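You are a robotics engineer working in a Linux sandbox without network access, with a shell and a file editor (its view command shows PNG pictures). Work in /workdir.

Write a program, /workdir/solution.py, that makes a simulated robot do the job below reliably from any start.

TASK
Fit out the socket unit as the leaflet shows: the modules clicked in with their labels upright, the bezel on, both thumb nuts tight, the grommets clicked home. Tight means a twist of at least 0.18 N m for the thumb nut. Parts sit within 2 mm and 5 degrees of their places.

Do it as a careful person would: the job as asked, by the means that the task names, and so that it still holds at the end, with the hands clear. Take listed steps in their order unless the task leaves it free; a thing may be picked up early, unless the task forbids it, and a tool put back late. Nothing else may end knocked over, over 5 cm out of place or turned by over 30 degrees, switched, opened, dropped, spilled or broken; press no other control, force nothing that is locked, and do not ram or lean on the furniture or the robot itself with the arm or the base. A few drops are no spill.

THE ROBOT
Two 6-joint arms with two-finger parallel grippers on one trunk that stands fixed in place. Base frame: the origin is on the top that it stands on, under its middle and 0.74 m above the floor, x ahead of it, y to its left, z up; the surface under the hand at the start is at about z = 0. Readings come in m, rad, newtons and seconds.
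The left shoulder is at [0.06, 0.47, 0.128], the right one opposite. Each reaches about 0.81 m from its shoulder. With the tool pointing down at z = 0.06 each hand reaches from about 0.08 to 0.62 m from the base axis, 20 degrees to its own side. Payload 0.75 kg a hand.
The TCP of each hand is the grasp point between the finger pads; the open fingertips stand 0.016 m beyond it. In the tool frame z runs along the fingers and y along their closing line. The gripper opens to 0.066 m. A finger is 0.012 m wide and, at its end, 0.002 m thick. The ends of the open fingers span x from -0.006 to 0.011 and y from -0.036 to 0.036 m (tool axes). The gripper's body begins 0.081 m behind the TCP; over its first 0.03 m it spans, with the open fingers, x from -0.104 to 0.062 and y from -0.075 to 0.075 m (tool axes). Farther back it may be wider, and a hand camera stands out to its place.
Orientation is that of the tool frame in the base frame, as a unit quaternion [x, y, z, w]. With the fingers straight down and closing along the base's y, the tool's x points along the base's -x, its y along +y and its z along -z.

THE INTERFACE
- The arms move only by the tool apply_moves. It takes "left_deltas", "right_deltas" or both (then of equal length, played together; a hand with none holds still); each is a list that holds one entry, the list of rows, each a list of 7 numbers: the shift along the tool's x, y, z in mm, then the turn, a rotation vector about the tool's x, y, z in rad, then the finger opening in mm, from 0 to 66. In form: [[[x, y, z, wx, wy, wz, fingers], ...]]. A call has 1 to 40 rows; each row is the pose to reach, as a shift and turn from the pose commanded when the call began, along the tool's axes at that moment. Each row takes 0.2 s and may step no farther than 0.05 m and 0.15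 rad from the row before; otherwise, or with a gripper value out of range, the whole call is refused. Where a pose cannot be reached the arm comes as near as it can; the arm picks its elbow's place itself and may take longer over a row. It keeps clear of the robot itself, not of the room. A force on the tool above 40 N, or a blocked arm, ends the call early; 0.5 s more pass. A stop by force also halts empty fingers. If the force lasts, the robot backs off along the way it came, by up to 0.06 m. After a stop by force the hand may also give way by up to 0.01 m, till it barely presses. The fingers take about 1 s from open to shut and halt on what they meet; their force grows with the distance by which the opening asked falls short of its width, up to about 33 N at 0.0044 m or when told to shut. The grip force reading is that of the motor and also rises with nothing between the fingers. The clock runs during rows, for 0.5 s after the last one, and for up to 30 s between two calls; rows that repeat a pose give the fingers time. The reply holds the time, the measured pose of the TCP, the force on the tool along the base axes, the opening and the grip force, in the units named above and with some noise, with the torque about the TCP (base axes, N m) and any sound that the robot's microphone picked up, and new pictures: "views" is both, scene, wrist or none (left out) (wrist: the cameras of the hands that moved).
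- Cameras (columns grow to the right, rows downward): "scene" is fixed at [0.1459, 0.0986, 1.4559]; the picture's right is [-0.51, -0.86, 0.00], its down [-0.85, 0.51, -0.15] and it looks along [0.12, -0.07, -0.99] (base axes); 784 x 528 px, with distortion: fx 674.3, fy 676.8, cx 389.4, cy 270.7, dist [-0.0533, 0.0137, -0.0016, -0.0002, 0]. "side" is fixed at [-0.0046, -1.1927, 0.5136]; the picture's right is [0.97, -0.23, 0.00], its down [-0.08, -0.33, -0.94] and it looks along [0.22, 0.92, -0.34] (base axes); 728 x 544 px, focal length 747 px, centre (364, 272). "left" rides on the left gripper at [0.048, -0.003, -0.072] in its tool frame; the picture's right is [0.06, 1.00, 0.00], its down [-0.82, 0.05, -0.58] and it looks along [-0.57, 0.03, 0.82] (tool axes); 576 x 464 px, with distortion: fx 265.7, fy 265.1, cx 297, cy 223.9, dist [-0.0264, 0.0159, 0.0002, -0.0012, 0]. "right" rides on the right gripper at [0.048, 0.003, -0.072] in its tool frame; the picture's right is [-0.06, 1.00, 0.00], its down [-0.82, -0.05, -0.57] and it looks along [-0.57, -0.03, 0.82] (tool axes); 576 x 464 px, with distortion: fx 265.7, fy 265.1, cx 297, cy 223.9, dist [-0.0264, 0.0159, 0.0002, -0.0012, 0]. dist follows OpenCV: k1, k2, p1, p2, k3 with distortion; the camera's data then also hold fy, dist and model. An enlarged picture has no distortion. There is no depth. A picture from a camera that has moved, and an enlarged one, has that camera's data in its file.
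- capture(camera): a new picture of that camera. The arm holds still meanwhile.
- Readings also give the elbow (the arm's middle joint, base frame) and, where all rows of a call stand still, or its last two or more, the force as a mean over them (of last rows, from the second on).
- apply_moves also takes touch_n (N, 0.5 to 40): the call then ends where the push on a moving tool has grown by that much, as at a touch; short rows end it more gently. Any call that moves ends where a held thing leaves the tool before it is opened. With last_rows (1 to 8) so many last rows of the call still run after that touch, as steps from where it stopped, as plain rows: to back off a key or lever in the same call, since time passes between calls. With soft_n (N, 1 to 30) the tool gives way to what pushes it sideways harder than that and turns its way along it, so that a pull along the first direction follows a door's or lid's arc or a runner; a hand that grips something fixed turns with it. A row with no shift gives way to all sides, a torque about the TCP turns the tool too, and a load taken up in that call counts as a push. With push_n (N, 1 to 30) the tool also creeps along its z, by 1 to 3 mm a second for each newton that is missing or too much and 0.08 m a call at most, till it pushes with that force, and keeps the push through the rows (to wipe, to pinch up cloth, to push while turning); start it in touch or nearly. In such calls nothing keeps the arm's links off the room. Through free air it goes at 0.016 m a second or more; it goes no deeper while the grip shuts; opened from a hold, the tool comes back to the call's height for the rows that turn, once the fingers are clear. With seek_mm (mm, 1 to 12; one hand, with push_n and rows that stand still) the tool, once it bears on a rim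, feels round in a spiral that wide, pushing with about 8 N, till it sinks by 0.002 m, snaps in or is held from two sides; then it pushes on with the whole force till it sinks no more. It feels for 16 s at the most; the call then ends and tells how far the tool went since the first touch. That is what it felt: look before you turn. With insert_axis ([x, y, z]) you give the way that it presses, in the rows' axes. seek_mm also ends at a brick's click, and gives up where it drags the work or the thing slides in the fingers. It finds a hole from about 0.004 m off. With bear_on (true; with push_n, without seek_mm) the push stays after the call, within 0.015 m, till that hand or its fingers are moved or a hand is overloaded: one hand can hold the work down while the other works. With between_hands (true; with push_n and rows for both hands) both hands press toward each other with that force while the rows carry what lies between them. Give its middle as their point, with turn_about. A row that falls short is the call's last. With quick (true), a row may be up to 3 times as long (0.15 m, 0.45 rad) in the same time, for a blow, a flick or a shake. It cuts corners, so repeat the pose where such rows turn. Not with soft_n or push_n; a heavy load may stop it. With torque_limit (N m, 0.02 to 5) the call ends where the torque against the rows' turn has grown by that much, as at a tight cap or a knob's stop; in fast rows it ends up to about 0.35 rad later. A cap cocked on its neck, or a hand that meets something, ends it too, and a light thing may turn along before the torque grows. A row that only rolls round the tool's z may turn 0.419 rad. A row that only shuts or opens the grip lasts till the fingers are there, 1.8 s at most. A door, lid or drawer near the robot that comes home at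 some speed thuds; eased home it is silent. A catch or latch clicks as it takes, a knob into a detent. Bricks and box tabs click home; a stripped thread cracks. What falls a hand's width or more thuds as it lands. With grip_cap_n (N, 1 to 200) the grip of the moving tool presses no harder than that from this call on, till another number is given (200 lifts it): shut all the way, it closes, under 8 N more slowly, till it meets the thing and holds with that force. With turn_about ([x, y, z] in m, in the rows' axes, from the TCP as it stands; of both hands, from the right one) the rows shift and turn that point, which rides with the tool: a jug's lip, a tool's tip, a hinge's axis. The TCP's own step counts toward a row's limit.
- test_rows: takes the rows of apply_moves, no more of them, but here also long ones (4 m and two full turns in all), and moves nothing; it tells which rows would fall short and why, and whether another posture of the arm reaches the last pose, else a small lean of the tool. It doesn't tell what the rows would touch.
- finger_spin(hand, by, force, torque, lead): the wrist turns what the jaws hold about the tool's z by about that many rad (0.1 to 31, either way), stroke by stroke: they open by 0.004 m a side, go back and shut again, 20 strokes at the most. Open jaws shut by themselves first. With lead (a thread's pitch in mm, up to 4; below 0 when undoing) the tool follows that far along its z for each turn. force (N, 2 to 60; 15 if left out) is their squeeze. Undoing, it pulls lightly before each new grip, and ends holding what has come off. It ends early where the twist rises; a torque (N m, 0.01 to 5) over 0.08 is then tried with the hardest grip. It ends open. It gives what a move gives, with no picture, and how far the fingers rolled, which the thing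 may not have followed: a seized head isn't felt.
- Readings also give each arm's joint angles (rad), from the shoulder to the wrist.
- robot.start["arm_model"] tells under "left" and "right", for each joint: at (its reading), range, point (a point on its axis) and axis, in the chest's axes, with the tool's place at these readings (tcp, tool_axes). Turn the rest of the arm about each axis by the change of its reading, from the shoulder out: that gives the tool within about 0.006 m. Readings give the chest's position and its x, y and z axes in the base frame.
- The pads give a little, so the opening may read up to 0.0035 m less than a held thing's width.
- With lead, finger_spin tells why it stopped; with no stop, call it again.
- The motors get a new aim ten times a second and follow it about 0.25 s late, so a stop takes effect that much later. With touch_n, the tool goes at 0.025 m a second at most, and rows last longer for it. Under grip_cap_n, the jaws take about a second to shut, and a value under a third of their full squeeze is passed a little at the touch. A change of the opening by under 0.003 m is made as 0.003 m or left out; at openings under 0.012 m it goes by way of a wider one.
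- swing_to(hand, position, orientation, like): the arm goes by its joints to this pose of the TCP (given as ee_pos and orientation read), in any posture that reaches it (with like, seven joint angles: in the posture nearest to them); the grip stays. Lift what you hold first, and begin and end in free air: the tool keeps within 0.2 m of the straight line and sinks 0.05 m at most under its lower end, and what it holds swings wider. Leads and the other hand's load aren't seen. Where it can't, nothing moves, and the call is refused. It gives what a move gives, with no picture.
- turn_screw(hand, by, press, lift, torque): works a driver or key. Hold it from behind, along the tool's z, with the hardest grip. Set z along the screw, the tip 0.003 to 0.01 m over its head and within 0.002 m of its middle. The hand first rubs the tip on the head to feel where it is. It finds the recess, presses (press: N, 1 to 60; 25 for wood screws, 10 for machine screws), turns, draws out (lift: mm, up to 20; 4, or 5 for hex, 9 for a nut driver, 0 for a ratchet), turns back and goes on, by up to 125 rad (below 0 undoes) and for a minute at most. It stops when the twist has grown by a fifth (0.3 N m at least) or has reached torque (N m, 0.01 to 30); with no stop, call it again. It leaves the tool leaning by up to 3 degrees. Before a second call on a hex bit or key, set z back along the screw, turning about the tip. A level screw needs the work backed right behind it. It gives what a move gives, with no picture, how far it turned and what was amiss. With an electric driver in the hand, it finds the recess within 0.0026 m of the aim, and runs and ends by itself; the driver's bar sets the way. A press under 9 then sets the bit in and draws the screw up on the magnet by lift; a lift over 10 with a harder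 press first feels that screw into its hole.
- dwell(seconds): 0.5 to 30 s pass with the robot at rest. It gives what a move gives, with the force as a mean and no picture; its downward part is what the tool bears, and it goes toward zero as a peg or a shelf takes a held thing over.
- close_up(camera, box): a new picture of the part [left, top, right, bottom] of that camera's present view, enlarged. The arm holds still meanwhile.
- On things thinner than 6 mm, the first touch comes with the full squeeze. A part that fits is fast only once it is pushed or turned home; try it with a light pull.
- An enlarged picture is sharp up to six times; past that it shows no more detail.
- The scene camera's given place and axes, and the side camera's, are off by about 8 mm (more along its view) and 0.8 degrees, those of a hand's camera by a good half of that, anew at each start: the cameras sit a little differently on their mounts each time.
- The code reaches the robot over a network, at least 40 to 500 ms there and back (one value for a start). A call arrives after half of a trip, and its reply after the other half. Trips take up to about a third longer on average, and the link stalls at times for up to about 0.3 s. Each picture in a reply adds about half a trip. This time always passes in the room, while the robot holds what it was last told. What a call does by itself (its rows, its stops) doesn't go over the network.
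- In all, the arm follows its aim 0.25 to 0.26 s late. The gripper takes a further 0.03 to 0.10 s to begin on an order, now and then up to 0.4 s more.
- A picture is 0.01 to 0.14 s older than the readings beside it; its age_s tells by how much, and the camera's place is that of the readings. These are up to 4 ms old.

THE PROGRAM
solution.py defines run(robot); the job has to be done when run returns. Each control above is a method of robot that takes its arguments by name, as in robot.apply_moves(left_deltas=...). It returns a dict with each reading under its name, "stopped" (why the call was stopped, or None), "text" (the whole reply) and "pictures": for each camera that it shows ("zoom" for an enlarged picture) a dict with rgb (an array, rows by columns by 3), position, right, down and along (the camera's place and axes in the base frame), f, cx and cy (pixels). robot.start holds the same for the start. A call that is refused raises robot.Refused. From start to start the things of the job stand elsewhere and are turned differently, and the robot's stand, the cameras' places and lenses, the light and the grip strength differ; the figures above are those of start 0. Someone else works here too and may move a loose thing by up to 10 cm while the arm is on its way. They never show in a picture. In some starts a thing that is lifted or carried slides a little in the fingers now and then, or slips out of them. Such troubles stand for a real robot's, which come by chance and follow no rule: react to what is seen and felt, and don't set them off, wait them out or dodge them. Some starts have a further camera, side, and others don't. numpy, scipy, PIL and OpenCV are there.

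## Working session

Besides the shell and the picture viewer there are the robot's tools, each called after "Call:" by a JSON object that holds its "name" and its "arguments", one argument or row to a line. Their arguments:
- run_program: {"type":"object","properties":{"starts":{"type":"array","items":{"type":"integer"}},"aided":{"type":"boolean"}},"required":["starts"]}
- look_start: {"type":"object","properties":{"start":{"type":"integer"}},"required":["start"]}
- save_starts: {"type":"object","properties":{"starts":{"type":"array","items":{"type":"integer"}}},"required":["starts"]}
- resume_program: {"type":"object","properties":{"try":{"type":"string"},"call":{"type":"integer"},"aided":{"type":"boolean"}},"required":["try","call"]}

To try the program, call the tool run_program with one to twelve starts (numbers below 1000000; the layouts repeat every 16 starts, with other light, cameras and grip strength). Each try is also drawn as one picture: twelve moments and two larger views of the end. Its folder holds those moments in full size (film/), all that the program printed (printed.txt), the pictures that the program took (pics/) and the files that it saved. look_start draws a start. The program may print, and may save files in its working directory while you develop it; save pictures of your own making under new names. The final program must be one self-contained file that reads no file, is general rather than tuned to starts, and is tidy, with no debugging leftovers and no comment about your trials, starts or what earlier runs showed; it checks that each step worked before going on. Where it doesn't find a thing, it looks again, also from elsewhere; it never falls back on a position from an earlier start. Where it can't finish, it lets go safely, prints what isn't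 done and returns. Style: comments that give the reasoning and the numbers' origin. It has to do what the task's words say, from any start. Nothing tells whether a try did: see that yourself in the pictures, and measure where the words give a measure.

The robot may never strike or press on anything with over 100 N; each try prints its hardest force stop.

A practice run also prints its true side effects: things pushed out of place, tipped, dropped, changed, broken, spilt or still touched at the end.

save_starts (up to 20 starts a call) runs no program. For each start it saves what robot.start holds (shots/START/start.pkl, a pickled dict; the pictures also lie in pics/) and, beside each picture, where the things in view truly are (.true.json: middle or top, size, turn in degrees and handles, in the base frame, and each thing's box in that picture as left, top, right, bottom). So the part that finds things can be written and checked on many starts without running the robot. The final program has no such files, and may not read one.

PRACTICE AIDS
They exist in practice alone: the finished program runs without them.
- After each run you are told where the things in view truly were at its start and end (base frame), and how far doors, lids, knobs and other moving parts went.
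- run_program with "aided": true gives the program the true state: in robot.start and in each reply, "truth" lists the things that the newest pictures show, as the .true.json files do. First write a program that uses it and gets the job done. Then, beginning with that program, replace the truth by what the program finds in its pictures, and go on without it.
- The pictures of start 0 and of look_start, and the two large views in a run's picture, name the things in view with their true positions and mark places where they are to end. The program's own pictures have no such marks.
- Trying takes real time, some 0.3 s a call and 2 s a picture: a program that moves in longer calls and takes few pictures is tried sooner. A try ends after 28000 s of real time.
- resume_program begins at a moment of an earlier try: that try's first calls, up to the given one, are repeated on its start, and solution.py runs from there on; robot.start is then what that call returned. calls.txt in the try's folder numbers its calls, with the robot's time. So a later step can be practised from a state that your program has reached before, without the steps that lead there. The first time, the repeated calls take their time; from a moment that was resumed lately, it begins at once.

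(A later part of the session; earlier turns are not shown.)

```bash
cd /workdir && sed -n 452,551p runs/051_start126/out.txt | grep -v "track\|sight\|inspect\| proud 0" | cut -c1-210; sed -n 120,128p runs/051_start126/out.txt | cut -c1-150
```

```text
== first thumb nut True call 966 t=1908 wall=838 cpu=106
    238 measure second thumb nut 0.78 [ 2.02 -0.64 -0.64  0.08  0.06  0.  ]
   face second thumb nut 0.0 1.0
   grip 0.0266 0.028
second thumb nut right 0 0 None
    240 measure_housing housing 0.74 [ 0.18 -0.93 -1.25  0.06 -0.26  0.01]
   lined 0.024 0.001
   lined 0.014 0.0005
   lower 0.012 [ 0.63 -0.64 10.5   2.8   3.06 -3.79] [1.7 2.8 3.1]
   seek [ 1.35 -0.08  4.97] [-0.6 -2.4 -5.3] stops so far: 2, the hardest at 40 N
   in 7.1522
    246 measure_housing housing 0.76 [-0.74 -0.35  0.43 -0.04 -0.4   0.13]
   proud [0.77 6.4  0.77 6.48]
   twists [ 0.    0.03  0.01 -0.01  0.02]
   stroke [-0.38  0.74  1.72] [0.  2.6 3.1] 0.0266 0.0241 -0.6481 -0.8 -0.2 stops so far: 2, the hardest at 40 N
   stroke [0.54 2.17 1.7 ] [ 0.1 -1.3  0.6] 0.0257 0.0017 -0.2065 -0.8 -0.2 stops so far: 2, the hardest at 40 N
   stroke [0.58 1.27 1.53] [-0.8 -3.8  0. ] 0.0266 0.0529 -0.2121 -0.8 -0.2 stops so far: 2, the hardest at 40 N
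   stroke [0.56 1.48 0.94] [-0.2  5.8  0.9] 0.0276 0.0596 -0.2098 -0.8 -0.2 stops so far: 2, the hardest at 40 N
   stroke [0.92 0.25 1.15] [-0.1  2.8  0.2] 0.0276 0.0531 -0.2136 -0.8 -0.2 stops so far: 2, the hardest at 40 N
   stroke [0.72 0.35 1.35] [ 0.4 -0.1  0. ] 0.0257 0.0769 -0.2117 -0.8 -0.2 stops so far: 2, the hardest at 40 N
   stroke [0.71 0.57 1.26] [ 0.2 -3.8  0. ] 0.0264 -0.0254 -0.205 -0.8 -0.2 stops so far: 2, the hardest at 40 N
   stroke [0.47 1.38 1.44] [ 0.1 -1.1  0.1] 0.0271 0.0672 -0.2095 -0.8 -0.2 stops so far: 2, the hardest at 40 N
   stroke [0.68 0.97 1.53] [-0.3 -0.1  0.2] 0.0276 0.0995 -0.2095 -0.8 -0.2 stops so far: 2, the hardest at 40 N
   stroke [0.79 0.55 1.63] [0.7 0.1 0.8] 0.0271 0.0405 -0.2137 -0.8 -0.2 stops so far: 2, the hardest at 40 N
   stroke [0.82 0.65 1.75] [0.2 2.8 2.7] 0.0257 -0.0308 -0.2117 -0.8 -0.2 stops so far: 2, the hardest at 40 N
   stroke [0.79 0.65 1.63] [0.1 2.1 1.7] 0.0269 0.0973 -0.2123 -0.8 -0.2 stops so far: 2, the hardest at 40 N
   stroke [0.56 1.15 1.6 ] [-0.3  2.3 -0.1] 0.0274 0.062 -0.2136 -0.8 -0.2 stops so far: 2, the hardest at 40 N
   stroke [0.57 1.28 1.34] [0.  0.2 0.5] 0.0276 0.0209 -0.2083 -0.8 -0.2 stops so far: 2, the hardest at 40 N
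   stroke [0.68 0.76 1.43] [-1.3 -3.7  0.2] 0.0257 0.0721 -0.2125 -0.8 -0.2 stops so far: 2, the hardest at 40 N
   stroke [0.6  0.64 1.62] [-0.1 -1.9 -0.3] 0.0266 0.0668 -0.2128 -0.8 -0.2 stops so far: 2, the hardest at 40 N
   stroke [0.36 2.2  1.94] [0.4 3.9 0.6] 0.0271 -0.0183 -0.2035 -0.8 -0.2 stops so far: 2, the hardest at 40 N
   stroke [0.57 1.67 1.83] [ 0.3 -1.1  1.2] 0.0276 -0.0154 -0.2048 -0.8 -0.2 stops so far: 2, the hardest at 40 N
   stroke [0.48 1.47 1.53] [0.7 2.6 1.1] 0.0269 0.0659 -0.2118 -0.8 -0.2 stops so far: 2, the hardest at 40 N
   stroke [0.6  1.39 1.86] [-0.6 -0.4  0.2] 0.0257 0.0606 -0.2076 -0.8 -0.2 stops so far: 2, the hardest at 40 N
   stroke [0.58 1.37 1.53] [-0.3  3.1  2.1] 0.0266 0.046 -0.212 -0.8 -0.2 stops so far: 2, the hardest at 40 N
   stroke [0.92 0.66 1.75] [ 0.2 -0.7  0.7] 0.0274 0.0544 -0.2104 -0.8 -0.2 stops so far: 2, the hardest at 40 N
   stroke [0.9  1.08 1.56] [1.1 2.9 2. ] 0.0276 0.0466 -0.2042 -0.8 -0.2 stops so far: 2, the hardest at 40 N
   stroke [0.94 0.37 1.48] [0.  0.2 0.4] 0.0257 0.0588 -0.2049 -0.8 -0.2 stops so far: 2, the hardest at 40 N
   stroke [0.61 0.54 1.92] [-1.  -3.4  0.5] 0.0266 0.1151 -0.2112 -0.8 -0.2 stops so far: 2, the hardest at 40 N
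   stroke [0.27 1.78 1.73] [-0.7  1.5  0.1] 0.0269 -0.0128 -0.2089 -0.8 -0.2 stops so far: 2, the hardest at 40 N
   stroke [0.48 1.37 1.63] [ 0.6  2.2 -0.4] 0.0276 -0.024 -0.2047 -0.8 -0.2 stops so far: 2, the hardest at 40 N
   stroke [0.58 1.07 1.43] [-0.9 -1.8  0.5] 0.0276 0.0409 -0.2051 -0.8 -0.2 stops so far: 2, the hardest at 40 N
   stroke [0.6  0.44 1.52] [-1.3 -4.1  0.4] 0.0257 0.0851 -0.2114 -0.8 -0.2 stops so far: 2, the hardest at 40 N
   stroke [0.59 1.05 1.62] [-0.4 -4.6  0.2] 0.0264 0.0419 -0.2102 -0.8 -0.2 stops so far: 2, the hardest at 40 N
   stroke [0.57 1.67 1.43] [-0.6 -1.6  0.2] 0.0269 -0.0316 -0.2062 -0.8 -0.2 stops so far: 2, the hardest at 40 N
   stroke [0.66 1.38 1.24] [0.6 4.1 0.5] 0.0276 0.0582 -0.2085 -0.8 -0.2 stops so far: 2, the hardest at 40 N
   stroke [0.9  0.43 1.52] [ 0.5 -0.7  0.3] 0.0274 0.042 -0.2136 -0.8 -0.2 stops so far: 2, the hardest at 40 N
   stroke [0.69 0.45 1.33] [-0.1 -1.  -0.2] 0.0257 0.0235 -0.2122 -0.8 -0.2 stops so far: 2, the hardest at 40 N
   stroke [0.71 0.57 1.26] [0.8 3.1 0.1] 0.0269 0.0651 -0.2092 -0.8 -0.2 stops so far: 2, the hardest at 40 N
   stroke [0.36 1.68 1.44] [-0.9 -1.2 -0.3] 0.0274 0.0045 -0.2019 -0.8 -0.2 stops so far: 2, the hardest at 40 N
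   stroke [0.48 1.2  0.97] [ 0.3 -3.9 -0.3] 0.0276 -0.0211 -0.2038 -0.8 -0.2 stops so far: 2, the hardest at 40 N
   stroke [0.92 0.25 1.65] [0.8 1.2 1. ] 0.0257 0.0252 -0.2064 -0.8 -0.2 stops so far: 2, the hardest at 40 N
   stroke [0.5  0.98 1.56] [-0.1  0.9  1.5] 0.0266 0.0354 -0.2075 -0.8 -0.2 stops so far: 2, the hardest at 40 N
   stroke [0.7  1.2  1.87] [ 0.4 -0.4 -0.1] 0.0274 0.0145 -0.2085 -0.8 -0.2 stops so far: 2, the hardest at 40 N
   stroke [0.59 1.17 1.93] [-0.5 -0.1 -0.5] 0.0276 0.0478 -0.2135 -0.8 -0.2 stops so far: 2, the hardest at 40 N
   stroke [0.7  1.09 1.86] [-0.1 -2.3  0.3] 0.0269 -0.039 -0.2037 -0.8 -0.2 stops so far: 2, the hardest at 40 N
   stroke [0.45 1.55 1.6 ] [-1.2  0.   0.5] 0.0257 -0.0021 -0.2075 -0.8 -0.2 stops so far: 2, the hardest at 40 N
   stroke [0.78 0.87 1.53] [-0.7  3.8  0.2] 0.0262 0.0682 -0.2113 -0.8 -0.2 stops so far: 2, the hardest at 40 N
   stroke [0.78 0.46 1.04] [ 0.6 -0.6 -0.2] 0.0271 0.0683 -0.2129 -0.8 -0.2 stops so far: 2, the hardest at 40 N
   stroke [0.81 0.06 1.06] [-0.7 -4.4 -0.4] 0.0276 -0.015 -0.2068 -0.8 -0.2 stops so far: 2, the hardest at 40 N
   stroke [0.72 0.07 1.36] [-0.3 -2.6 -0.7] 0.0269 0.0125 -0.2093 -0.8 -0.2 stops so far: 2, the hardest at 40 N
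   stroke [0.99 0.65 1.43] [-0.5 -1.   0.6] 0.0257 0.0698 -0.2128 -0.8 -0.2 stops so far: 2, the hardest at 40 N
   stroke [0.94 0.37 1.68] [0.8 3.1 0.8] 0.0269 -0.0001 -0.2062 -0.8 -0.2 stops so far: 2, the hardest at 40 N
   stroke [0.7  1.14 2.01] [-0.4  0.6  2.6] 0.0276 0.0983 -0.2156 -0.8 -0.2 stops so far: 2, the hardest at 40 N
   stroke [1.   1.09 1.86] [0.1 0.3 2.7] 0.0274 0.0065 -0.2086 -0.8 -0.2 stops so far: 2, the hardest at 40 N
   stroke [0.81 0.87 1.45] [ 0.3 -1.   0.4] 0.0257 0.077 -0.2108 -0.8 -0.2 stops so far: 2, the hardest at 40 N
   stroke [0.58 1.47 1.63] [-2.  -8.  -0.4] 0.0264 0.0378 -0.2091 -0.8 -0.2 stops so far: 2, the hardest at 40 N
   stroke [0.58 1.25 1.32] [-0.3 -3.8  0.4] 0.0271 0.0502 -0.2117 -0.8 -0.2 stops so far: 2, the hardest at 40 N
   stroke [0.47 1.47 1.43] [0.4 3.1 3.3] 0.0274 0.0335 -0.206 -0.8 -0.2 stops so far: 2, the hardest at 40 N
   stroke [0.62 0.65 1.45] [-1.2 -1.1  0.5] 0.0276 0.0545 -0.2069 -0.8 -0.2 stops so far: 2, the hardest at 40 N
   stroke [0.62 1.   1.59] [-1.4 -4.3  0.1] 0.0266 0.0217 -0.2063 -0.8 -0.2 stops so far: 2, the hardest at 40 N
   stroke [0.57 1.76 1.42] [ 0.  -1.4  0.9] 0.0257 0.0449 -0.2163 -0.8 -0.2 stops so far: 2, the hardest at 40 N
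   stroke [0.66 1.38 0.94] [-0.8 -0.9 -0.2] 0.0266 0.0616 -0.2086 -0.8 -0.2 stops so far: 2, the hardest at 40 N
   stroke [0.35 1.58 0.74] [-0.4 -4.9 -0.3] 0.0276 0.0624 -0.2078 -0.8 -0.2 stops so far: 2, the hardest at 40 N
   stroke [0.59 1.36 0.95] [-0.8  2.6 -0.5] 0.0276 0.0331 -0.2087 -0.8 -0.2 stops so far: 2, the hardest at 40 N
   stroke [0.81 0.58 0.48] [0.7 2.  0. ] 0.0257 0.0544 -0.2081 -0.8 -0.2 stops so far: 2, the hardest at 40 N
   stroke [0.79 0.98 1.06] [-1.1 -1.7 -1.5] 0.0276 0.1542 -0.2112 -0.8 -0.2 stops so far: 2, the hardest at 40 N
    249 measure_housing housing 0.77 [-0.12  0.13  0.37  0.07 -0.05 -0.02]
   proud [0.75 0.43 0.75 0.54]
    252 measure_housing housing 0.79 [-0.15 -1.05  0.35  0.15 -0.13 -0.05]
   proud [0.74 0.4  0.74 0.5 ]
   twists [0.   0.03 0.04 0.04 0.2  0.19 0.28 0.25 0.28 0.28 0.35 0.42]
   stroke [ 0.21 -1.02  0.13] [ 0. -4.  0.] 0.0252 0.4219 1.0899 0.7 2.8 stops so far: 2, the hardest at 40 N
    255 measure_housing housing 0.78 [ 0.02 -0.04  0.04  0.   -0.12  0.02]
   proud [0.74 0.75 0.74 0.84]
== second thumb nut True call 1363 t=2472 wall=1160 cpu=111
== switch module True call 250 t=512 wall=216 cpu=43
    71 measure charging module 0.65 [-2.19 -1.27 -0.72  0.11 -0.09 -0.03]
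    72 lying charging module 0.65 [-2.19 -1.27 -0.73  0.12 -0.08 -0.04]
    73 askew charging module 0.66 [-2.13 -1.23 -0.65  0.33  0.03 -0.26]
   grip 0.0 0.0448
Trying anew: the fingers missed the charging module.
    74 lying charging module 0.66 [ 136.41 -277.73   10.51]
    75 measure charging module 0.65 [ 3.15 -2.26 -1.22  0.08 -0.23 -0.08]
    76 lying charging module 0.65 [ 3.15 -2.26 -1.22  0.08 -0.23 -0.08]
```

```bash
cd /workdir && grep "measure_housing\|^==\|seek\|Trying" runs/051_start117/out.txt | cut -c1-130; grep -n "swing\|capture" runs/049_start126/calls.txt | sed -n 1,30p | tr '\n' ';'
```

```text
== survey call 98 t=212 wall=110 cpu=35 [] 4
    25 measure_housing housing 0.61 [-2.1  -0.   -0.56 -0.25  0.25  0.1 ]
   seek [ 0.11  1.38 12.91] [-1.8  5.1 -7.6] 
    31 measure_housing housing 0.72 [ 0.98 -1.51  1.72  0.95  0.23 -0.03]
== first mains module True call 158 t=344 wall=155 cpu=38
    40 measure_housing housing 0.67 [-0.26  0.97 -0.29 -0.88  1.25 -0.26]
    46 measure_housing housing 0.70 [ 0.32 -1.36  1.29  0.88  0.6  -0.31]
Trying anew: the right arm fell short of its goal.
    53 measure_housing housing 0.72 [ 0.27 -0.03 -0.21  0.01 -0.08  0.02]
== second mains module True call 229 t=455 wall=197 cpu=42
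    72 measure_housing housing 0.68 [-0.4   0.56 -0.33 -0.04 -0.42  0.05]
    78 measure_housing housing 0.68 [-0.17  0.26 -0.26  0.15  0.18  0.03]
== switch module True call 298 t=548 wall=241 cpu=48
    94 measure_housing housing 0.72 [ 0.83 -0.22  0.37  0.1  -0.06 -0.04]
    100 measure_housing housing 0.68 [-0.27 -0.21  0.64 -0.37 -0.16 -0.15]
== charging module True call 389 t=676 wall=306 cpu=57
    116 measure_housing housing 0.71 [-0.31  0.11 -0.46  0.05 -0.11  0.35]
   seek [ 0.17 -0.1  14.97] [ 3.1  3.9 -2.3] 
    122 measure_housing housing 0.68 [-0.06  0.26  0.11 -0.11 -0.24 -0.13]
== laptop module True call 485 t=809 wall=372 cpu=67
    138 measure_housing housing 0.71 [-0.5  -0.39 -0.32 -0.23  0.    0.18]
    144 measure_housing housing 0.67 [-0.48  0.23  0.28 -0.1  -0.11 -0.11]
== video module True call 583 t=965 wall=442 cpu=77
    161 measure_housing housing 0.69 [-0.14  0.13 -0.27  0.08  0.06  0.14]
    167 measure_housing housing 0.62 [-0.26 -0.31  0.52  0.05 -0.32  0.11]
== blue network module True call 670 t=1099 wall=507 cpu=89
    183 measure_housing housing 0.69 [ 0.01  0.09 -0.45 -0.39 -0.05 -0.12]
    189 measure_housing housing 0.62 [-0.31  0.11 -0.05  0.13 -0.49  0.03]
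== yellow network module True call 745 t=1201 wall=559 cpu=96
    202 measure_housing housing 0.67 [ 0.11  0.21  0.28  0.73 -0.03  0.23]
   seek [ 0.12 -1.2  17.94] [ 0.3  1.9 -0.9] 
    208 measure_housing housing 0.68 [-0.38  0.35  1.55  0.45  0.26 -0.06]
== audio module True call 814 t=1302 wall=615 cpu=102
    217 measure_housing housing 0.69 [-0.02  0.35 -1.07 -1.08  0.2   0.03]
    225 measure_housing housing 0.77 [-0.32 -0.12  0.63  0.16 -0.39  0.27]
    230 measure_housing housing 0.76 [ 0.2   0.03 -0.2  -0.   -0.04 -0.05]
== bezel True call 871 t=1368 wall=649 cpu=106
    237 measure_housing housing 0.76 [ 0.34  0.21  0.59  0.07 -0.2   0.01]
   seek [-5.06 -3.24  5.25] [1.  1.9 1.3] 
    243 measure_housing housing 0.75 [ 0.2  -0.4   0.11 -0.06  0.87 -1.29]
    246 measure_housing housing 0.74 [-0.24 -0.13 -0.04 -0.07 -0.11  0.08]
== first thumb nut True call 976 t=1544 wall=764 cpu=110
    251 measure_housing housing 0.75 [-0.45 -0.07 -0.44  0.16  0.12 -0.23]
   seek [-0.86  0.17  4.47] [-0.1 -2.  -2.2] 
    257 measure_housing housing 0.76 [ 0.61  0.14 -0.09  0.31 -0.43  0.23]
    260 measure_housing housing 0.76 [-0.17  0.02  0.1   0.02  0.01 -0.13]
== second thumb nut True call 1079 t=1720 wall=881 cpu=114
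    265 measure_housing housing 0.70 [ 1.25  0.53  0.04 -0.37 -0.17 -0.16]
    271 measure_housing housing 0.76 [-0.75 -0.53 -0.26  0.12 -0.09 -0.01]
    276 measure_housing housing 0.77 [-0.15 -0.28 -0.19  0.02  0.27  0.08]
== first grommet True call 1126 t=1780 wall=914 cpu=117
    283 measure_housing housing 0.74 [ 0.2   1.38  1.29 -1.14 -0.5   0.43]
    289 measure_housing housing 0.72 [-2.11 -0.99 -0.02  0.9  -0.5  -0.12]
== second grommet True call 1175 t=1863 wall=953 cpu=121
1:1 1.8 s swing_to;2:2 4.0 s swing_to;3:3 4.3 s capture;9:9 31.6 s capture;14:14 48.3 s capture;40:40 120.7 s swing_to;53:53 169.7 s capture;57:57 180.4 s capture;87:87 263.1 s capture;88:88 267.8 s capture;105:105 303.6 s capture;119:119 327.3 s capture;140:140 351.8 s capture;156:156 385.6 s capture;162:162 406.4 s capture;167:167 423.5 s capture;180:180 466.9 s capture;193:193 510.8 s capture;205:205 539.4 s capture;216:216 572.4 s capture;233:233 623.2 s capture;246:246 658.5 s capture;259:259 695.7 s capture;274:274 743.2 s capture;288:288 778.8 s capture;298:298 805.0 s capture;309:309 834.9 s capture;318:318 859.6 s capture;327:327 880.8 s capture;342:342 924.8 s capture;
```

```bash
cd /workdir && ls src exp && wc -l src/* && ls runs | tail -5 && cat exp/res.py
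```

```text
exp:
base.py
blind.py
devkit.py
drop.py
e1.py
e10.py
e11.py
e12.py
e2.py
e20.py
e3.py
e4.py
e5.py
e6.py
e7.py
e8.py
e9.py
full.py
guard.py
jam.py
kin.py
res.py
vis.py

src:
a_geom.py
b_see.py
c_kin.py
d_arm.py
e_parts.py
f_cal.py
g_bench.py
h_plan.py
i_do.py
j_run.py
   187 src/a_geom.py
   345 src/b_see.py
    91 src/c_kin.py
   236 src/d_arm.py
   261 src/e_parts.py
   160 src/f_cal.py
   397 src/g_bench.py
   150 src/h_plan.py
   450 src/i_do.py
    15 src/j_run.py
  2292 total
049_start125
049_start126
049_start127
051_start117
051_start126
def _lost(k):
    def f(b):
        a=min(b.arms,key=lambda a:a.pose[2,3]); b.parts[k].lose(carry(a.pose,TIPS))
    return f
def _lodged(k):
    def f(b): b.lodge(b.parts[k],b.parts[k].kind.perch)
    return f
CASES=[('042_start79',607,'state5.pkl',_lodged(6),[6]),('042_start79',678,'state5.pkl',_lodged(6),[6]),('042_start80',657,'state6.pkl',_lodged(7),[7])]
def run(robot):
    watchdog(1500); robot=Spy(robot); DBG['quiet']=DBG['loud']=True
    now=robot.dwell(seconds=.5)['t']
    def far(c):
        return abs(float(open('/workdir/runs/%s/calls.txt'%c[0]).read().split('\n')[c[1]-1].split()[1])-now)
    c=min(CASES,key=far); print('case',c[:3],far(c))
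    b=revive(robot,'/workdir/runs/%s/%s'%(c[0],c[2]),Fitter); robot.before=c[1]
    for t in [b.housing]+b.parts: t.__dict__.setdefault('last',np.array([.3,0,0]))
    if c[3]:
        for a in b.arms: a.lose_aim(); a.asked=min(max(a.opening,.014),WIDE)
        c[3](b); b.recover()
    try:
        for k in c[4]:
            b.fit(b.parts[k])
        b.leave()
    finally: pickle.dump(robot.log,open('log.pkl','wb'))
```

```bash
cd /workdir && cat src/i_do.py
```

```text
# ---------------------------------------------------------------- handling the parts

def read_face(view, part):
    """Turn an upright module's pose the way its face shows, for its outline doesn't tell."""
    def darkest(x, y, z):
        """The darker tones in a square of 7 mm round a point of the face."""
        grid = np.array([(x + dx, y + dy, z) for dx in np.arange(-3.5, 4, 0.5) for dy in np.arange(-3.5, 4, 0.5)])
        return np.percentile(sample(view.tones(), view.project(carry(part.pose, grid * MM))).max(axis=-1), 12)

    if part.kind is MAINS:
        # The pin holes lie 10 mm from the middle, 4 mm down in the recess, and belong along x.
        right, wrong = ((darkest(x, y, -4) + darkest(-x, -y, -4)) / 2 for x, y in ((10, 0), (0, 10)))
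        angle = np.pi / 2
    elif part.kind.colour in LABELLED:
        # The port lies about 7 mm from the middle, and the label farther out on the other side.
        right, wrong, angle = darkest(0, -7, 0), darkest(0, 7, 0), np.pi
    else:
        right, wrong, angle = 0, 1, 0
    P('   face', part.name, float(right), float(wrong))
    if wrong < right:
        part.pose = part.pose @ turn(Z * angle)
    part.known = abs(right - wrong) > 0.2


class Handler(Bench):
    """Takes parts up and sets them down."""

    def measure(self, arm, thing):
        """A close look with a hand's camera; the scene camera may have been 15 mm off."""
        view = arm.look(thing.around(0.015))
        others, settled = self.solids(thing), thing.kind.settled(thing.pose)
        score, pose = fit_near(view, thing, swivelled(thing, settled, range(-8, 9, 4)), 0.02, others)
        if score < 0.72:        # from afar, one way of lying can be taken for another
            place = self.relief(but=thing).drape(thing.middle() * (1, 1, 0) + Z * LOW)
            score, pose = max((score + 0.02, pose), fit_lying(view, thing, place, others), key=SCORE)
        if score < SURE:
            thing.lose()
            raise Mishap(f"the {thing.name} isn't where it was")
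        thing.pose = pose
        # A small part that stands askew is set down first, for it may well swivel as it is pulled free.
        if pose[2, 2] > 0.9 and (thing.kind is BEZEL or not thing.kind.askew(pose)):
            read_face(view, thing)

    def take(self, part):
        for _ in range(4):
            # A makeshift needs the part's place from a hand's camera, as hunt() gives it.
            plan = Plan(self, part)
            choice = plan.taking() or (not part.watched and plan.dragging())
            if not choice:
                part.lose()
                self.hunt(part)
                raise Mishap(f"no way was found to take the {part.name} to its place")
            arm, grasp, way = choice
            before, opening = part.kind.settled(part.pose), min(grasp.width + GAPE, WIDE)
            part.tried[arm, grasp] += 0.7
            arm.asked = opening
            self.travel(arm, raised(self.way_out(part) @ part.pose @ way, HOVER))
            if not self.undisturbed():
                part.tried.clear()
                raise Mishap("something has been moved")
            self.measure(arm, part)
            tool, ideal, out = part.pose @ way, part.kind.settled(part.pose) @ way, self.way_out(part)
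            planned, now = awkwardness(arm, self.relief(but=part), out @ np.array([before @ way, ideal]), opening)
            if norm(gap(before, part.pose)[3:]) < 0.2 and now < planned + REGRASP and arm.allows(ideal, opening):
                break
            part.tried[arm, grasp] -= 0.6
        else:
            raise Mishap(f"the {part.name} can't be taken")
        arm.line(raised(out @ out @ tool, 0.6 * HOVER))
        arm.line(tool)
        arm.settle(tool, 1.2 * MM)
        beside = (inv(arm.pose) @ tool)[0, 3]       # the fingers centre it along y, but not along x
        arm.grip(0)
        if grasp.drag is not None:
            part.lose(carry(grasp.drag, part.middle()))
            arm.line(raised(grasp.drag @ tool, 2 * MM), step=8 * MM, free=False)
            raise Mishap(f"the {part.name} had to be dragged into the open")
        arm.load, arm.grasp, arm.hold = part, grasp, shift(X * beside) @ inv(grasp.pose)
        part.pose = ideal @ inv(grasp.pose)
        P('   grip', arm.opening, grasp.width)
        if not arm.holds():
            raise Mishap(f"the fingers missed the {part.name}")
        if out[:3, 3].any():
            arm.line(raised(out @ out @ tool, 5 * MM))
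        arm.line(raised(out @ out @ tool, HOVER))
        self.inspect(arm)
        return arm

    def inspect(self, arm, view=None, least=0.0):
        """How the part lies in the fingers: the pads set it square, but it can slide and swivel on them.

        Unless its face has moved in the picture by the least distance given, it counts as not having stirred.
        """
        part, pose = arm.load, arm.pose @ arm.hold
        view = view or arm.look(part.around(0.01, pose))
        pads = arm.pose @ shift(TIPS - Z * 4 * MM)
        starts = [pads @ shift(0, 0, slide * MM) @ turn(Y * swivel * DEG) @ inv(pads) @ pose
                  for slide, swivel in ((3, 0), (-3, 0), (0, 10), (0, -10), (0, 22), (0, -22))]
        # Of the bezel's ends only the far one shows, edge-on; along its rail it was seen better before the grasp.
        along = 0.15 if part.kind is BEZEL else 3
        fit = track(view, part.shape, pose, doubt([along, 1.5, 3], [0.7, 5, 0.7], arm.pose), (), starts)
        if fit.support < 0.3:
            raise Mishap(f"the {part.name} doesn't lie in the fingers as it should")
        if norm(view.project(fit.pose[:3, 3]) - view.project(pose[:3, 3])) >= least * view.scale(pose[:3, 3]):
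            arm.hold = inv(arm.pose) @ fit.pose

    def release(self, arm, gape):
        arm.load.pose, arm.load = arm.pose @ arm.hold, None
        arm.grip(arm.grasp.width + gape)

    def set_down(self, arm, spot):
        part = arm.load
        self.travel(arm, raised(spot, HOVER) @ inv(arm.hold))
        self.inspect(arm)
        tool = spot @ inv(arm.hold)
        arm.line(raised(tool, 8 * MM))
        arm.settle(raised(tool, 8 * MM), 1.5 * MM)
        # The height is right to a millimetre, and aimed 3 mm deeper, the soft arm presses with about 10 N.
        arm.line(raised(tool, -3 * MM), step=6 * MM, free=False)
        P('   set down', gap(tool, arm.pose) * 1000, arm.force)
        self.release(arm, GAPE)
        part.pose = part.kind.rested(part.pose)
        arm.line(raised(tool, HOVER))


def roll_range(arm, relief):
    """The angles between which the wrist can roll from where it is, with the hand's body clear."""
    angles = np.arange(-2.8, 2.85, 0.1)
    points, ranks = hand_points(round(arm.asked / MM))
    poses = arm.chain.pose(np.array([(*arm.q[:5], angle) for angle in angles]) + arm.offsets)
    for rank in (4, 3):         # next to the stand's pole, the smaller margin has to do
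        blocked = angles[relief.spare(poses, points[ranks == 3], rank) < 0]
        low = max([-2.8, *(blocked[blocked < arm.q[5] - 0.2] + 0.1)])
        high = min([2.8, *(blocked[blocked > arm.q[5] + 0.2] - 0.1)])
        if high - low > 1.5:
            break
    return low, high


def twist_tight(arm, limit):
    """Turn a held nut on in small steps; tells whether it got tight, or else still runs free.

    On a free nut it reads up to 0.1 N m, from the wrist's friction and noise, so 0.32 is asked
    of it where 0.18 is needed. A seated nut's twist grows by 0.03 N m a step, but it dips
    for some steps where the fingers slide off one of the nut's ridges.
    """
    twists = [0.0]
    while arm.aim[5] < limit and len(twists) < 25 and (
            np.mean(twists[-2:]) > 0.02 * min(len(twists) - 3, 6) - 0.03 or np.sum(np.array(twists) > 0.13) > 1):
        arm.roll(arm.aim[5] + 0.04)
        twists.append(arm.twist)
        if np.mean(twists[-2:]) > 0.32:
            P('   twists', np.array(twists))
            return True
    P('   twists', np.array(twists))
    return False


class Fitter(Handler):
    """Fits the parts one by one."""

    def track_housing(self, arm, view, spread):
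        """The housing's fit near its known pose, within so many millimetres and a quarter as many degrees."""
        housing = self.housing
        starts = [shift(2.5 * MM * side * axis) @ housing.pose for axis in (X, Y, Z) for side in (-1, 1)]
        return track(view, housing.shape, housing.pose, doubt([spread] * 3, [spread / 4] * 3), arm.burden(), starts)

    def measure_housing(self, arm):
        view, housing = arm.look(), self.housing
        score, pose = fit_near(view, housing, swivelled(housing, housing.pose, (0, -2, 2)), 0.012, arm.burden())
        if score < 0.6:     # what lies across a bay misleads the search by colours, but leaves the edges
            fit = self.track_housing(arm, view, 2.5)
            score, pose = max((score, pose), (fit.support, fit.pose), key=SCORE)
        if score < SURE - 0.05:
            housing.lose()
            raise Mishap("the housing isn't where it was")
        housing.pose = pose

    def sight(self, arm):
        """One picture shows both the part in the fingers and the housing round its place."""
        housing, part = self.housing, arm.load
        place = (housing.pose @ part.seat)[:3, 3]
        view = arm.look(np.vstack([cube(place, 0.04), part.around(0.005, arm.pose @ arm.hold)]))
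        # The bays' dark edges can pass for a module's foot; a true slide moves its face by 0.7 mm or more.
        self.inspect(arm, view, least=0.6 * MM)
        fit = self.track_housing(arm, view, 1.2)
        if fit.support < 0.35:
            raise Mishap("the housing isn't where it was")
        housing.pose = fit.pose

    def line_up(self, arm, same):
        """Bring the part to 3 mm over its hole; gives the tool's pose for any height over the seat."""
        seat, entry = arm.load.seat @ same, arm.load.kind.entry

        def tool(lift):
            return self.housing.pose @ raised(seat, lift) @ inv(arm.hold)

        self.travel(arm, tool(entry + 35 * MM))
        self.measure_housing(arm)
        # At 13 mm it is still above the caps next to it, between which it has 2 mm of room.
        for lift, within in ((entry + 13 * MM, 1.5 * MM), (entry + 3 * MM, 0.7 * MM)):
            for _ in range(3):
                arm.line(tool(lift))
                arm.settle(tool(lift), within)
                self.sight(arm)
                if arm.miss(tool(lift)) < within + 1 * MM:
                    break
            arm.settle(tool(lift), within)
            P('   lined', lift, arm.miss(tool(lift)))
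        return tool

    def lower(self, arm, tool, lift):
        """Aim the tool at that height; gives the height that it has truly reached."""
        arm.line(tool(lift), step=5 * MM, free=False)
        P('   lower', lift, gap(tool(0), arm.pose) * 1000, arm.force)
        return gap(tool(0), arm.pose)[2]

    def lodge(self, part, lift, fitted=False):
        part.lift, part.fitted = lift, fitted
        self.housing.shape = self.assembly()

    def dislodge(self, part, pose):
        """It isn't in its place after all, but at that pose or, with None, somewhere near."""
        part.lose((self.housing.pose @ part.seat)[:3, 3])
        part.pose, part.clicked = pose, False
        self.lodge(part, None)

    def plug_in(self, arm, same):
        """Bring a part into its bay or hole, or onto its studs, as far as it goes with no force."""
        part = arm.load
        entry, clicks = part.kind.entry, arm.clicks
        tool = self.line_up(arm, same)
        part.known = False      # after a knock, the camera can't be trusted to tell how it lies in the fingers
        # A nut's bore has 0.2 mm of room and next to no lead-in, so it always has to be felt for.
        lift = self.lower(arm, tool, entry + 1 * MM if part.kind is NUT else entry - 8 * MM)
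        if lift > entry - 3 * MM:
            arm.seek()
            offset = gap(tool(0), arm.pose)[:3]
            lift, self.housing.pose = offset[2], shift(offset * (0.5, 0.5, 0)) @ self.housing.pose
            P('   seek', offset * 1000, arm.force, sound(arm.reply))
        if lift > entry - 3 * MM or not arm.holds():
            raise Mishap(f"the {part.name} met the rim of its place")
        # The fingertips stay above the caps; a part that clicks comes to rest at 11 to 14 mm anyway.
        tips = carry(tool(0), np.vstack(finger_prisms(arm.opening)))[:, 2].min() - self.housing.pose[2, 3]
        deepest = CAP - tips if part.kind is BEZEL else max(CAP + 2 * MM - tips, 11 * MM)
        if lift > deepest + 1 * MM:
            self.lower(arm, tool, deepest)
        # A part that has caught on something swivels or slides in the fingers while the hand goes on.
        self.inspect(arm)
        corners = carry(inv(self.housing.pose @ part.seat @ same) @ arm.pose @ arm.hold, part.shape.corners)
        P('   in', (corners - part.shape.corners)[:, 2].max() * 1000)
        # Let go less than 9 mm deep in its bay, a module can tip and wedge itself.
        if (corners - part.shape.corners)[:, 2].max() > min(entry - 2 * MM, 21 * MM):
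            raise Mishap(f"the {part.name} has caught on its way in")
        self.release(arm, 8 * MM)
        part.seat = part.seat @ same
        self.lodge(part, part.kind.perch)
        arm.line(raised(arm.pose, 35 * MM))
        part.clicked = arm.clicks > clicks

    def proud(self, arm, part):
        """Look how far a part that has been put in stands over its seat."""
        seat = self.housing.pose @ part.seat
        view = arm.look(part.around(0.02, seat))
        others = placed(self.housing.pose, self.assembly(but=part).solids)
        fits = [refine([view], part.shape, raised(seat, lift * MM), doubt([0.7, 0.7, 3], [1, 1, 1]), None, others,
                       np.array([1.5, 0.8, 0.4, 0.2]) * MM) for lift in np.arange(0, part.kind.entry / MM - 2, 5.5)]
        P('   proud', np.array([(f.support, gap(seat, f.pose)[2] * 1000) for f in fits]).ravel())
        fit = max(fits, key=lambda fit: fit.support)
        score = rating(view, part.shape, fit, others, 1800)
        if score < 0.6 and part.kind.entry > 25 * MM:       # a module may have tipped by up to 30 degrees
            tilts = itertools.product(range(-30, 31, 10), range(-20, 21, 10), (-10, 0, 10))
            poses = [seat @ shift(-Z * CAP) @ turn(np.multiply(tilt, DEG)) @ shift(Z * (CAP + lift * MM))
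                     for tilt in tilts for lift in (16, 26)]
            better, pose = fit_near(view, part, poses, 0.005, others, 6)
            if better > max(score + 0.1, SURE) and norm(gap(seat, pose)[3:]) > 5 * DEG:
                self.dislodge(part, pose)
                raise Mishap(f"the {part.name} stands askew in its bay")
        # An empty bay has much the same outline as a cap, so the colour has to be there too.
        if fit.support < 0.4 or hue_share(view, part.shape, fit.pose, others) < 0.15:
            self.dislodge(part, None)
            raise Mishap(f"the {part.name} isn't in its place")
        self.lodge(part, gap(seat, fit.pose)[2])
        return part.lift

    def approach(self, part):
        """Bring the upright fingers of the arm with the easier reach over a part that has been put in.

        Gives that arm, and its tool's pose for any height of the fingertips over the seated part's top.
        """
        pushes, relief = part.kind.pushes, self.relief()
        tools = self.housing.pose @ raised(part.seat, part.lift + 8 * MM) @ np.array([push.pose for push in pushes])
        costs = [awkwardness(arm, relief, tools, pushes[0].width) + 0.5 * norm(arm.pose[:3, 3] - tools[0, :3, 3])
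                 + 0.1 * np.abs(arm.joints(tools)[:, 5] - arm.q[5]) + [part.tried[arm, push] for push in pushes]
                 + 10 * max(norm((tools[0, :3, 3] - arm.chain.shoulder)[:2]) - 0.45, 0) for arm in self.arms]
        if np.min(costs) == np.inf:
            raise Mishap(f"the {part.name} is out of reach")
        a, k = np.unravel_index(np.argmin(costs), np.shape(costs))
        arm = self.arms[a]
        part.tried[arm, pushes[k]] += 0.4

        def tool(lift):
            return self.housing.pose @ raised(part.seat, lift) @ pushes[k].pose

        arm.asked = pushes[k].width
        self.travel(arm, tool(70 * MM))
        self.measure_housing(arm)
        self.proud(arm, part)
        return arm, tool

    def confirm(self, arm, tool, part, felt):
        """A part counts as fitted when it was felt to be so, and is then seen to be down."""
        arm.line(tool(70 * MM))
        self.lodge(part, 0.0 if felt else part.lift)
        self.measure_housing(arm)
        # The camera reads heights up to 2.5 mm high, where the bevels' edges mislead it.
        if self.proud(arm, part) < 3.5 * MM and felt:
            self.lodge(part, 0.0, fitted=True)

    def press(self, part):
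        """Click a part home. The click comes at 18 to 35 N as read; one more push after it seats the part fully."""
        arm, tool = self.approach(part)
        clicks, firm = arm.clicks, False
        arm.line(tool(part.lift + 5 * MM))
        arm.settle(tool(part.lift + 5 * MM), 1 * MM)
        with contextlib.suppress(Mishap):
            self.lower(arm, tool, part.lift - 3 * MM)
            for force in range(13, 40, 3):
                firm, part.clicked = force > 24, part.clicked or arm.clicks > clicks
                arm.bear(tool(gap(tool(0), arm.pose)[2]), force)
                P('   press', arm.name, force, gap(tool(0), arm.pose) * 1000, arm.force, sound(arm.reply))
                if part.clicked or arm.force[2] > 34.5:
                    break
        part.clicked |= arm.clicks > clicks
        height = gap(tool(0), arm.pose)[2]
        if part.clicked and height < 3 * MM:
            arm.line(tool(70 * MM))
            self.lodge(part, 0.0, fitted=True)
        else:
            self.confirm(arm, tool, part, part.clicked or (firm and height < 2 * MM))

    def tighten(self, part):
        """Run a nut down its six turns in fast strokes of the wrist, then tighten it in small steps."""
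        arm, tool = self.approach(part)
        work = tool(-9 * MM) @ shift(TIPS * X)      # 5 mm above the bezel, the wrist's axis on the stud
        arm.line(work)
        arm.settle(work, 1 * MM)
        low, high = roll_range(arm, self.relief())
        # Aimed at the middle of their friction, the other joints let the nut lead the hand.
        rest = arm.joints(work) - arm.play(arm.q)[0]
        tight, seated, turned = False, True, 0.0
        while not tight and turned < 10 * 2 * np.pi:
            if arm.adrift:
                arm.swing(arm.q)
            arm.send([np.r_[rest[:5], arm.aim[5]]])
            arm.roll(low)
            # A fast stroke stops late, so there the fingers hold lightly and slip before the thread can strip.
            arm.grip(0, grip_cap_n=200 if seated else 9)
            if arm.opening < 22 * MM:
                raise Mishap(f"the fingers missed the {part.name}")
            if seated:
                tight, seated = twist_tight(arm, high), False
            else:
                with contextlib.suppress(Mishap):
                    arm.roll(high, torque_limit=0.08)
                seated = bool(arm.reply["stopped"]) or arm.twist > 0.12
            turned += max(arm.q[5] - low, 1)
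            P('   stroke', gap(work, arm.pose)[:3] * 1000, arm.force, arm.opening, arm.twist, arm.q[5], low, high, sound(arm.reply))
            arm.grip(part.kind.pushes[0].width, grip_cap_n=200)
        arm.roll(arm.joints(work)[5])
        self.confirm(arm, tool, part, tight)

    def check_bezel(self, part):
        """Once it is on both studs, they guide it past the caps, and it drops the last 7 mm by itself."""
        self.confirm(*self.approach(part), part, True)
        if part.lift > 6 * MM:      # it lies on the caps, and has to be taken anew
            self.dislodge(part, self.housing.pose @ raised(part.seat, part.lift))

    def advance(self, part):
        """The next step for this part, from where it now is."""
        arm = next((arm for arm in self.arms if arm.load is part), None)
        if part.lift is not None:
            return {NUT: self.tighten, BEZEL: self.check_bezel}.get(part.kind, self.press)(part)
        arm = arm or self.take(part)
        same, spot = Plan(self, part).bringing(arm)
        P(part.name, arm.name, part.kind.grasps.index(arm.grasp), arm.grasp.lean, None if spot is None else spot[:3, 3])
        if spot is None:
            self.plug_in(arm, same)
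        else:
            self.set_down(arm, spot)

    def dropped(self, arm):
        """A part that was lost right over its place may have fallen into it, so it is looked for there first."""
        part, pose, arm.load = arm.load, arm.pose @ arm.hold, None
        if self.housing.pose is not None and norm(gap(self.housing.pose @ part.seat, pose)[:2]) < 12 * MM:
            self.lodge(part, part.kind.perch)
        else:
            part.lose(pose[:3, 3])

    def recover(self):
        """After a mishap: feel what the hands still hold, and lift them clear."""
        for arm in self.arms:
            with contextlib.suppress(Mishap, self.robot.Refused):
                if arm.load:
                    arm.grip(0)
                    if not arm.holds():
                        self.dropped(arm)
                if not arm.load and arm.asked == 0:
                    arm.grip(arm.opening + GAPE, grip_cap_n=200)
            with contextlib.suppress(Mishap, self.robot.Refused):
                if arm.pose[2, 3] < 0.13:
                    arm.line(raised(arm.pose, 45 * MM))

    def attempt(self, step, *arguments):
        """Tells whether a step went through; if not, the hands are got ready for another go."""
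        try:
            step(*arguments)
        except (Mishap, self.robot.Refused, np.linalg.LinAlgError) as mishap:
            print(f"Trying anew: {mishap}.")
            self.recover()
            return False
        return True

    def fit(self, part):
        """A part takes two to five steps; the rest of the eighteen are for mishaps."""
        for _ in range(18):
            if self.attempt(self.find, [self.housing, part]):
                if self.housing.pose is None or part.pose is None:
                    print(f"The {part.name if part.pose is None else self.housing.name} wasn't found.")
                    break
                self.attempt(self.advance, part)
            if part.fitted:
                break

    def leave(self):
        """Put down what the hands still hold, and take them clear of the work."""
        for arm in self.arms:
            with contextlib.suppress(Mishap, self.robot.Refused):
                if arm.load:
                    self.set_down(arm, arm.load.pose)
            if arm.load:        # then it is lowered where it is, till it touches
                with contextlib.suppress(Mishap, self.robot.Refused):
                    arm.line(raised(arm.pose, -arm.pose[2, 3]), step=8 * MM, free=False, touch_n=10)
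                with contextlib.suppress(Mishap, self.robot.Refused):
                    self.release(arm, GAPE)
            self.recover()
            with contextlib.suppress(Mishap, self.robot.Refused):
                self.park(arm)
```

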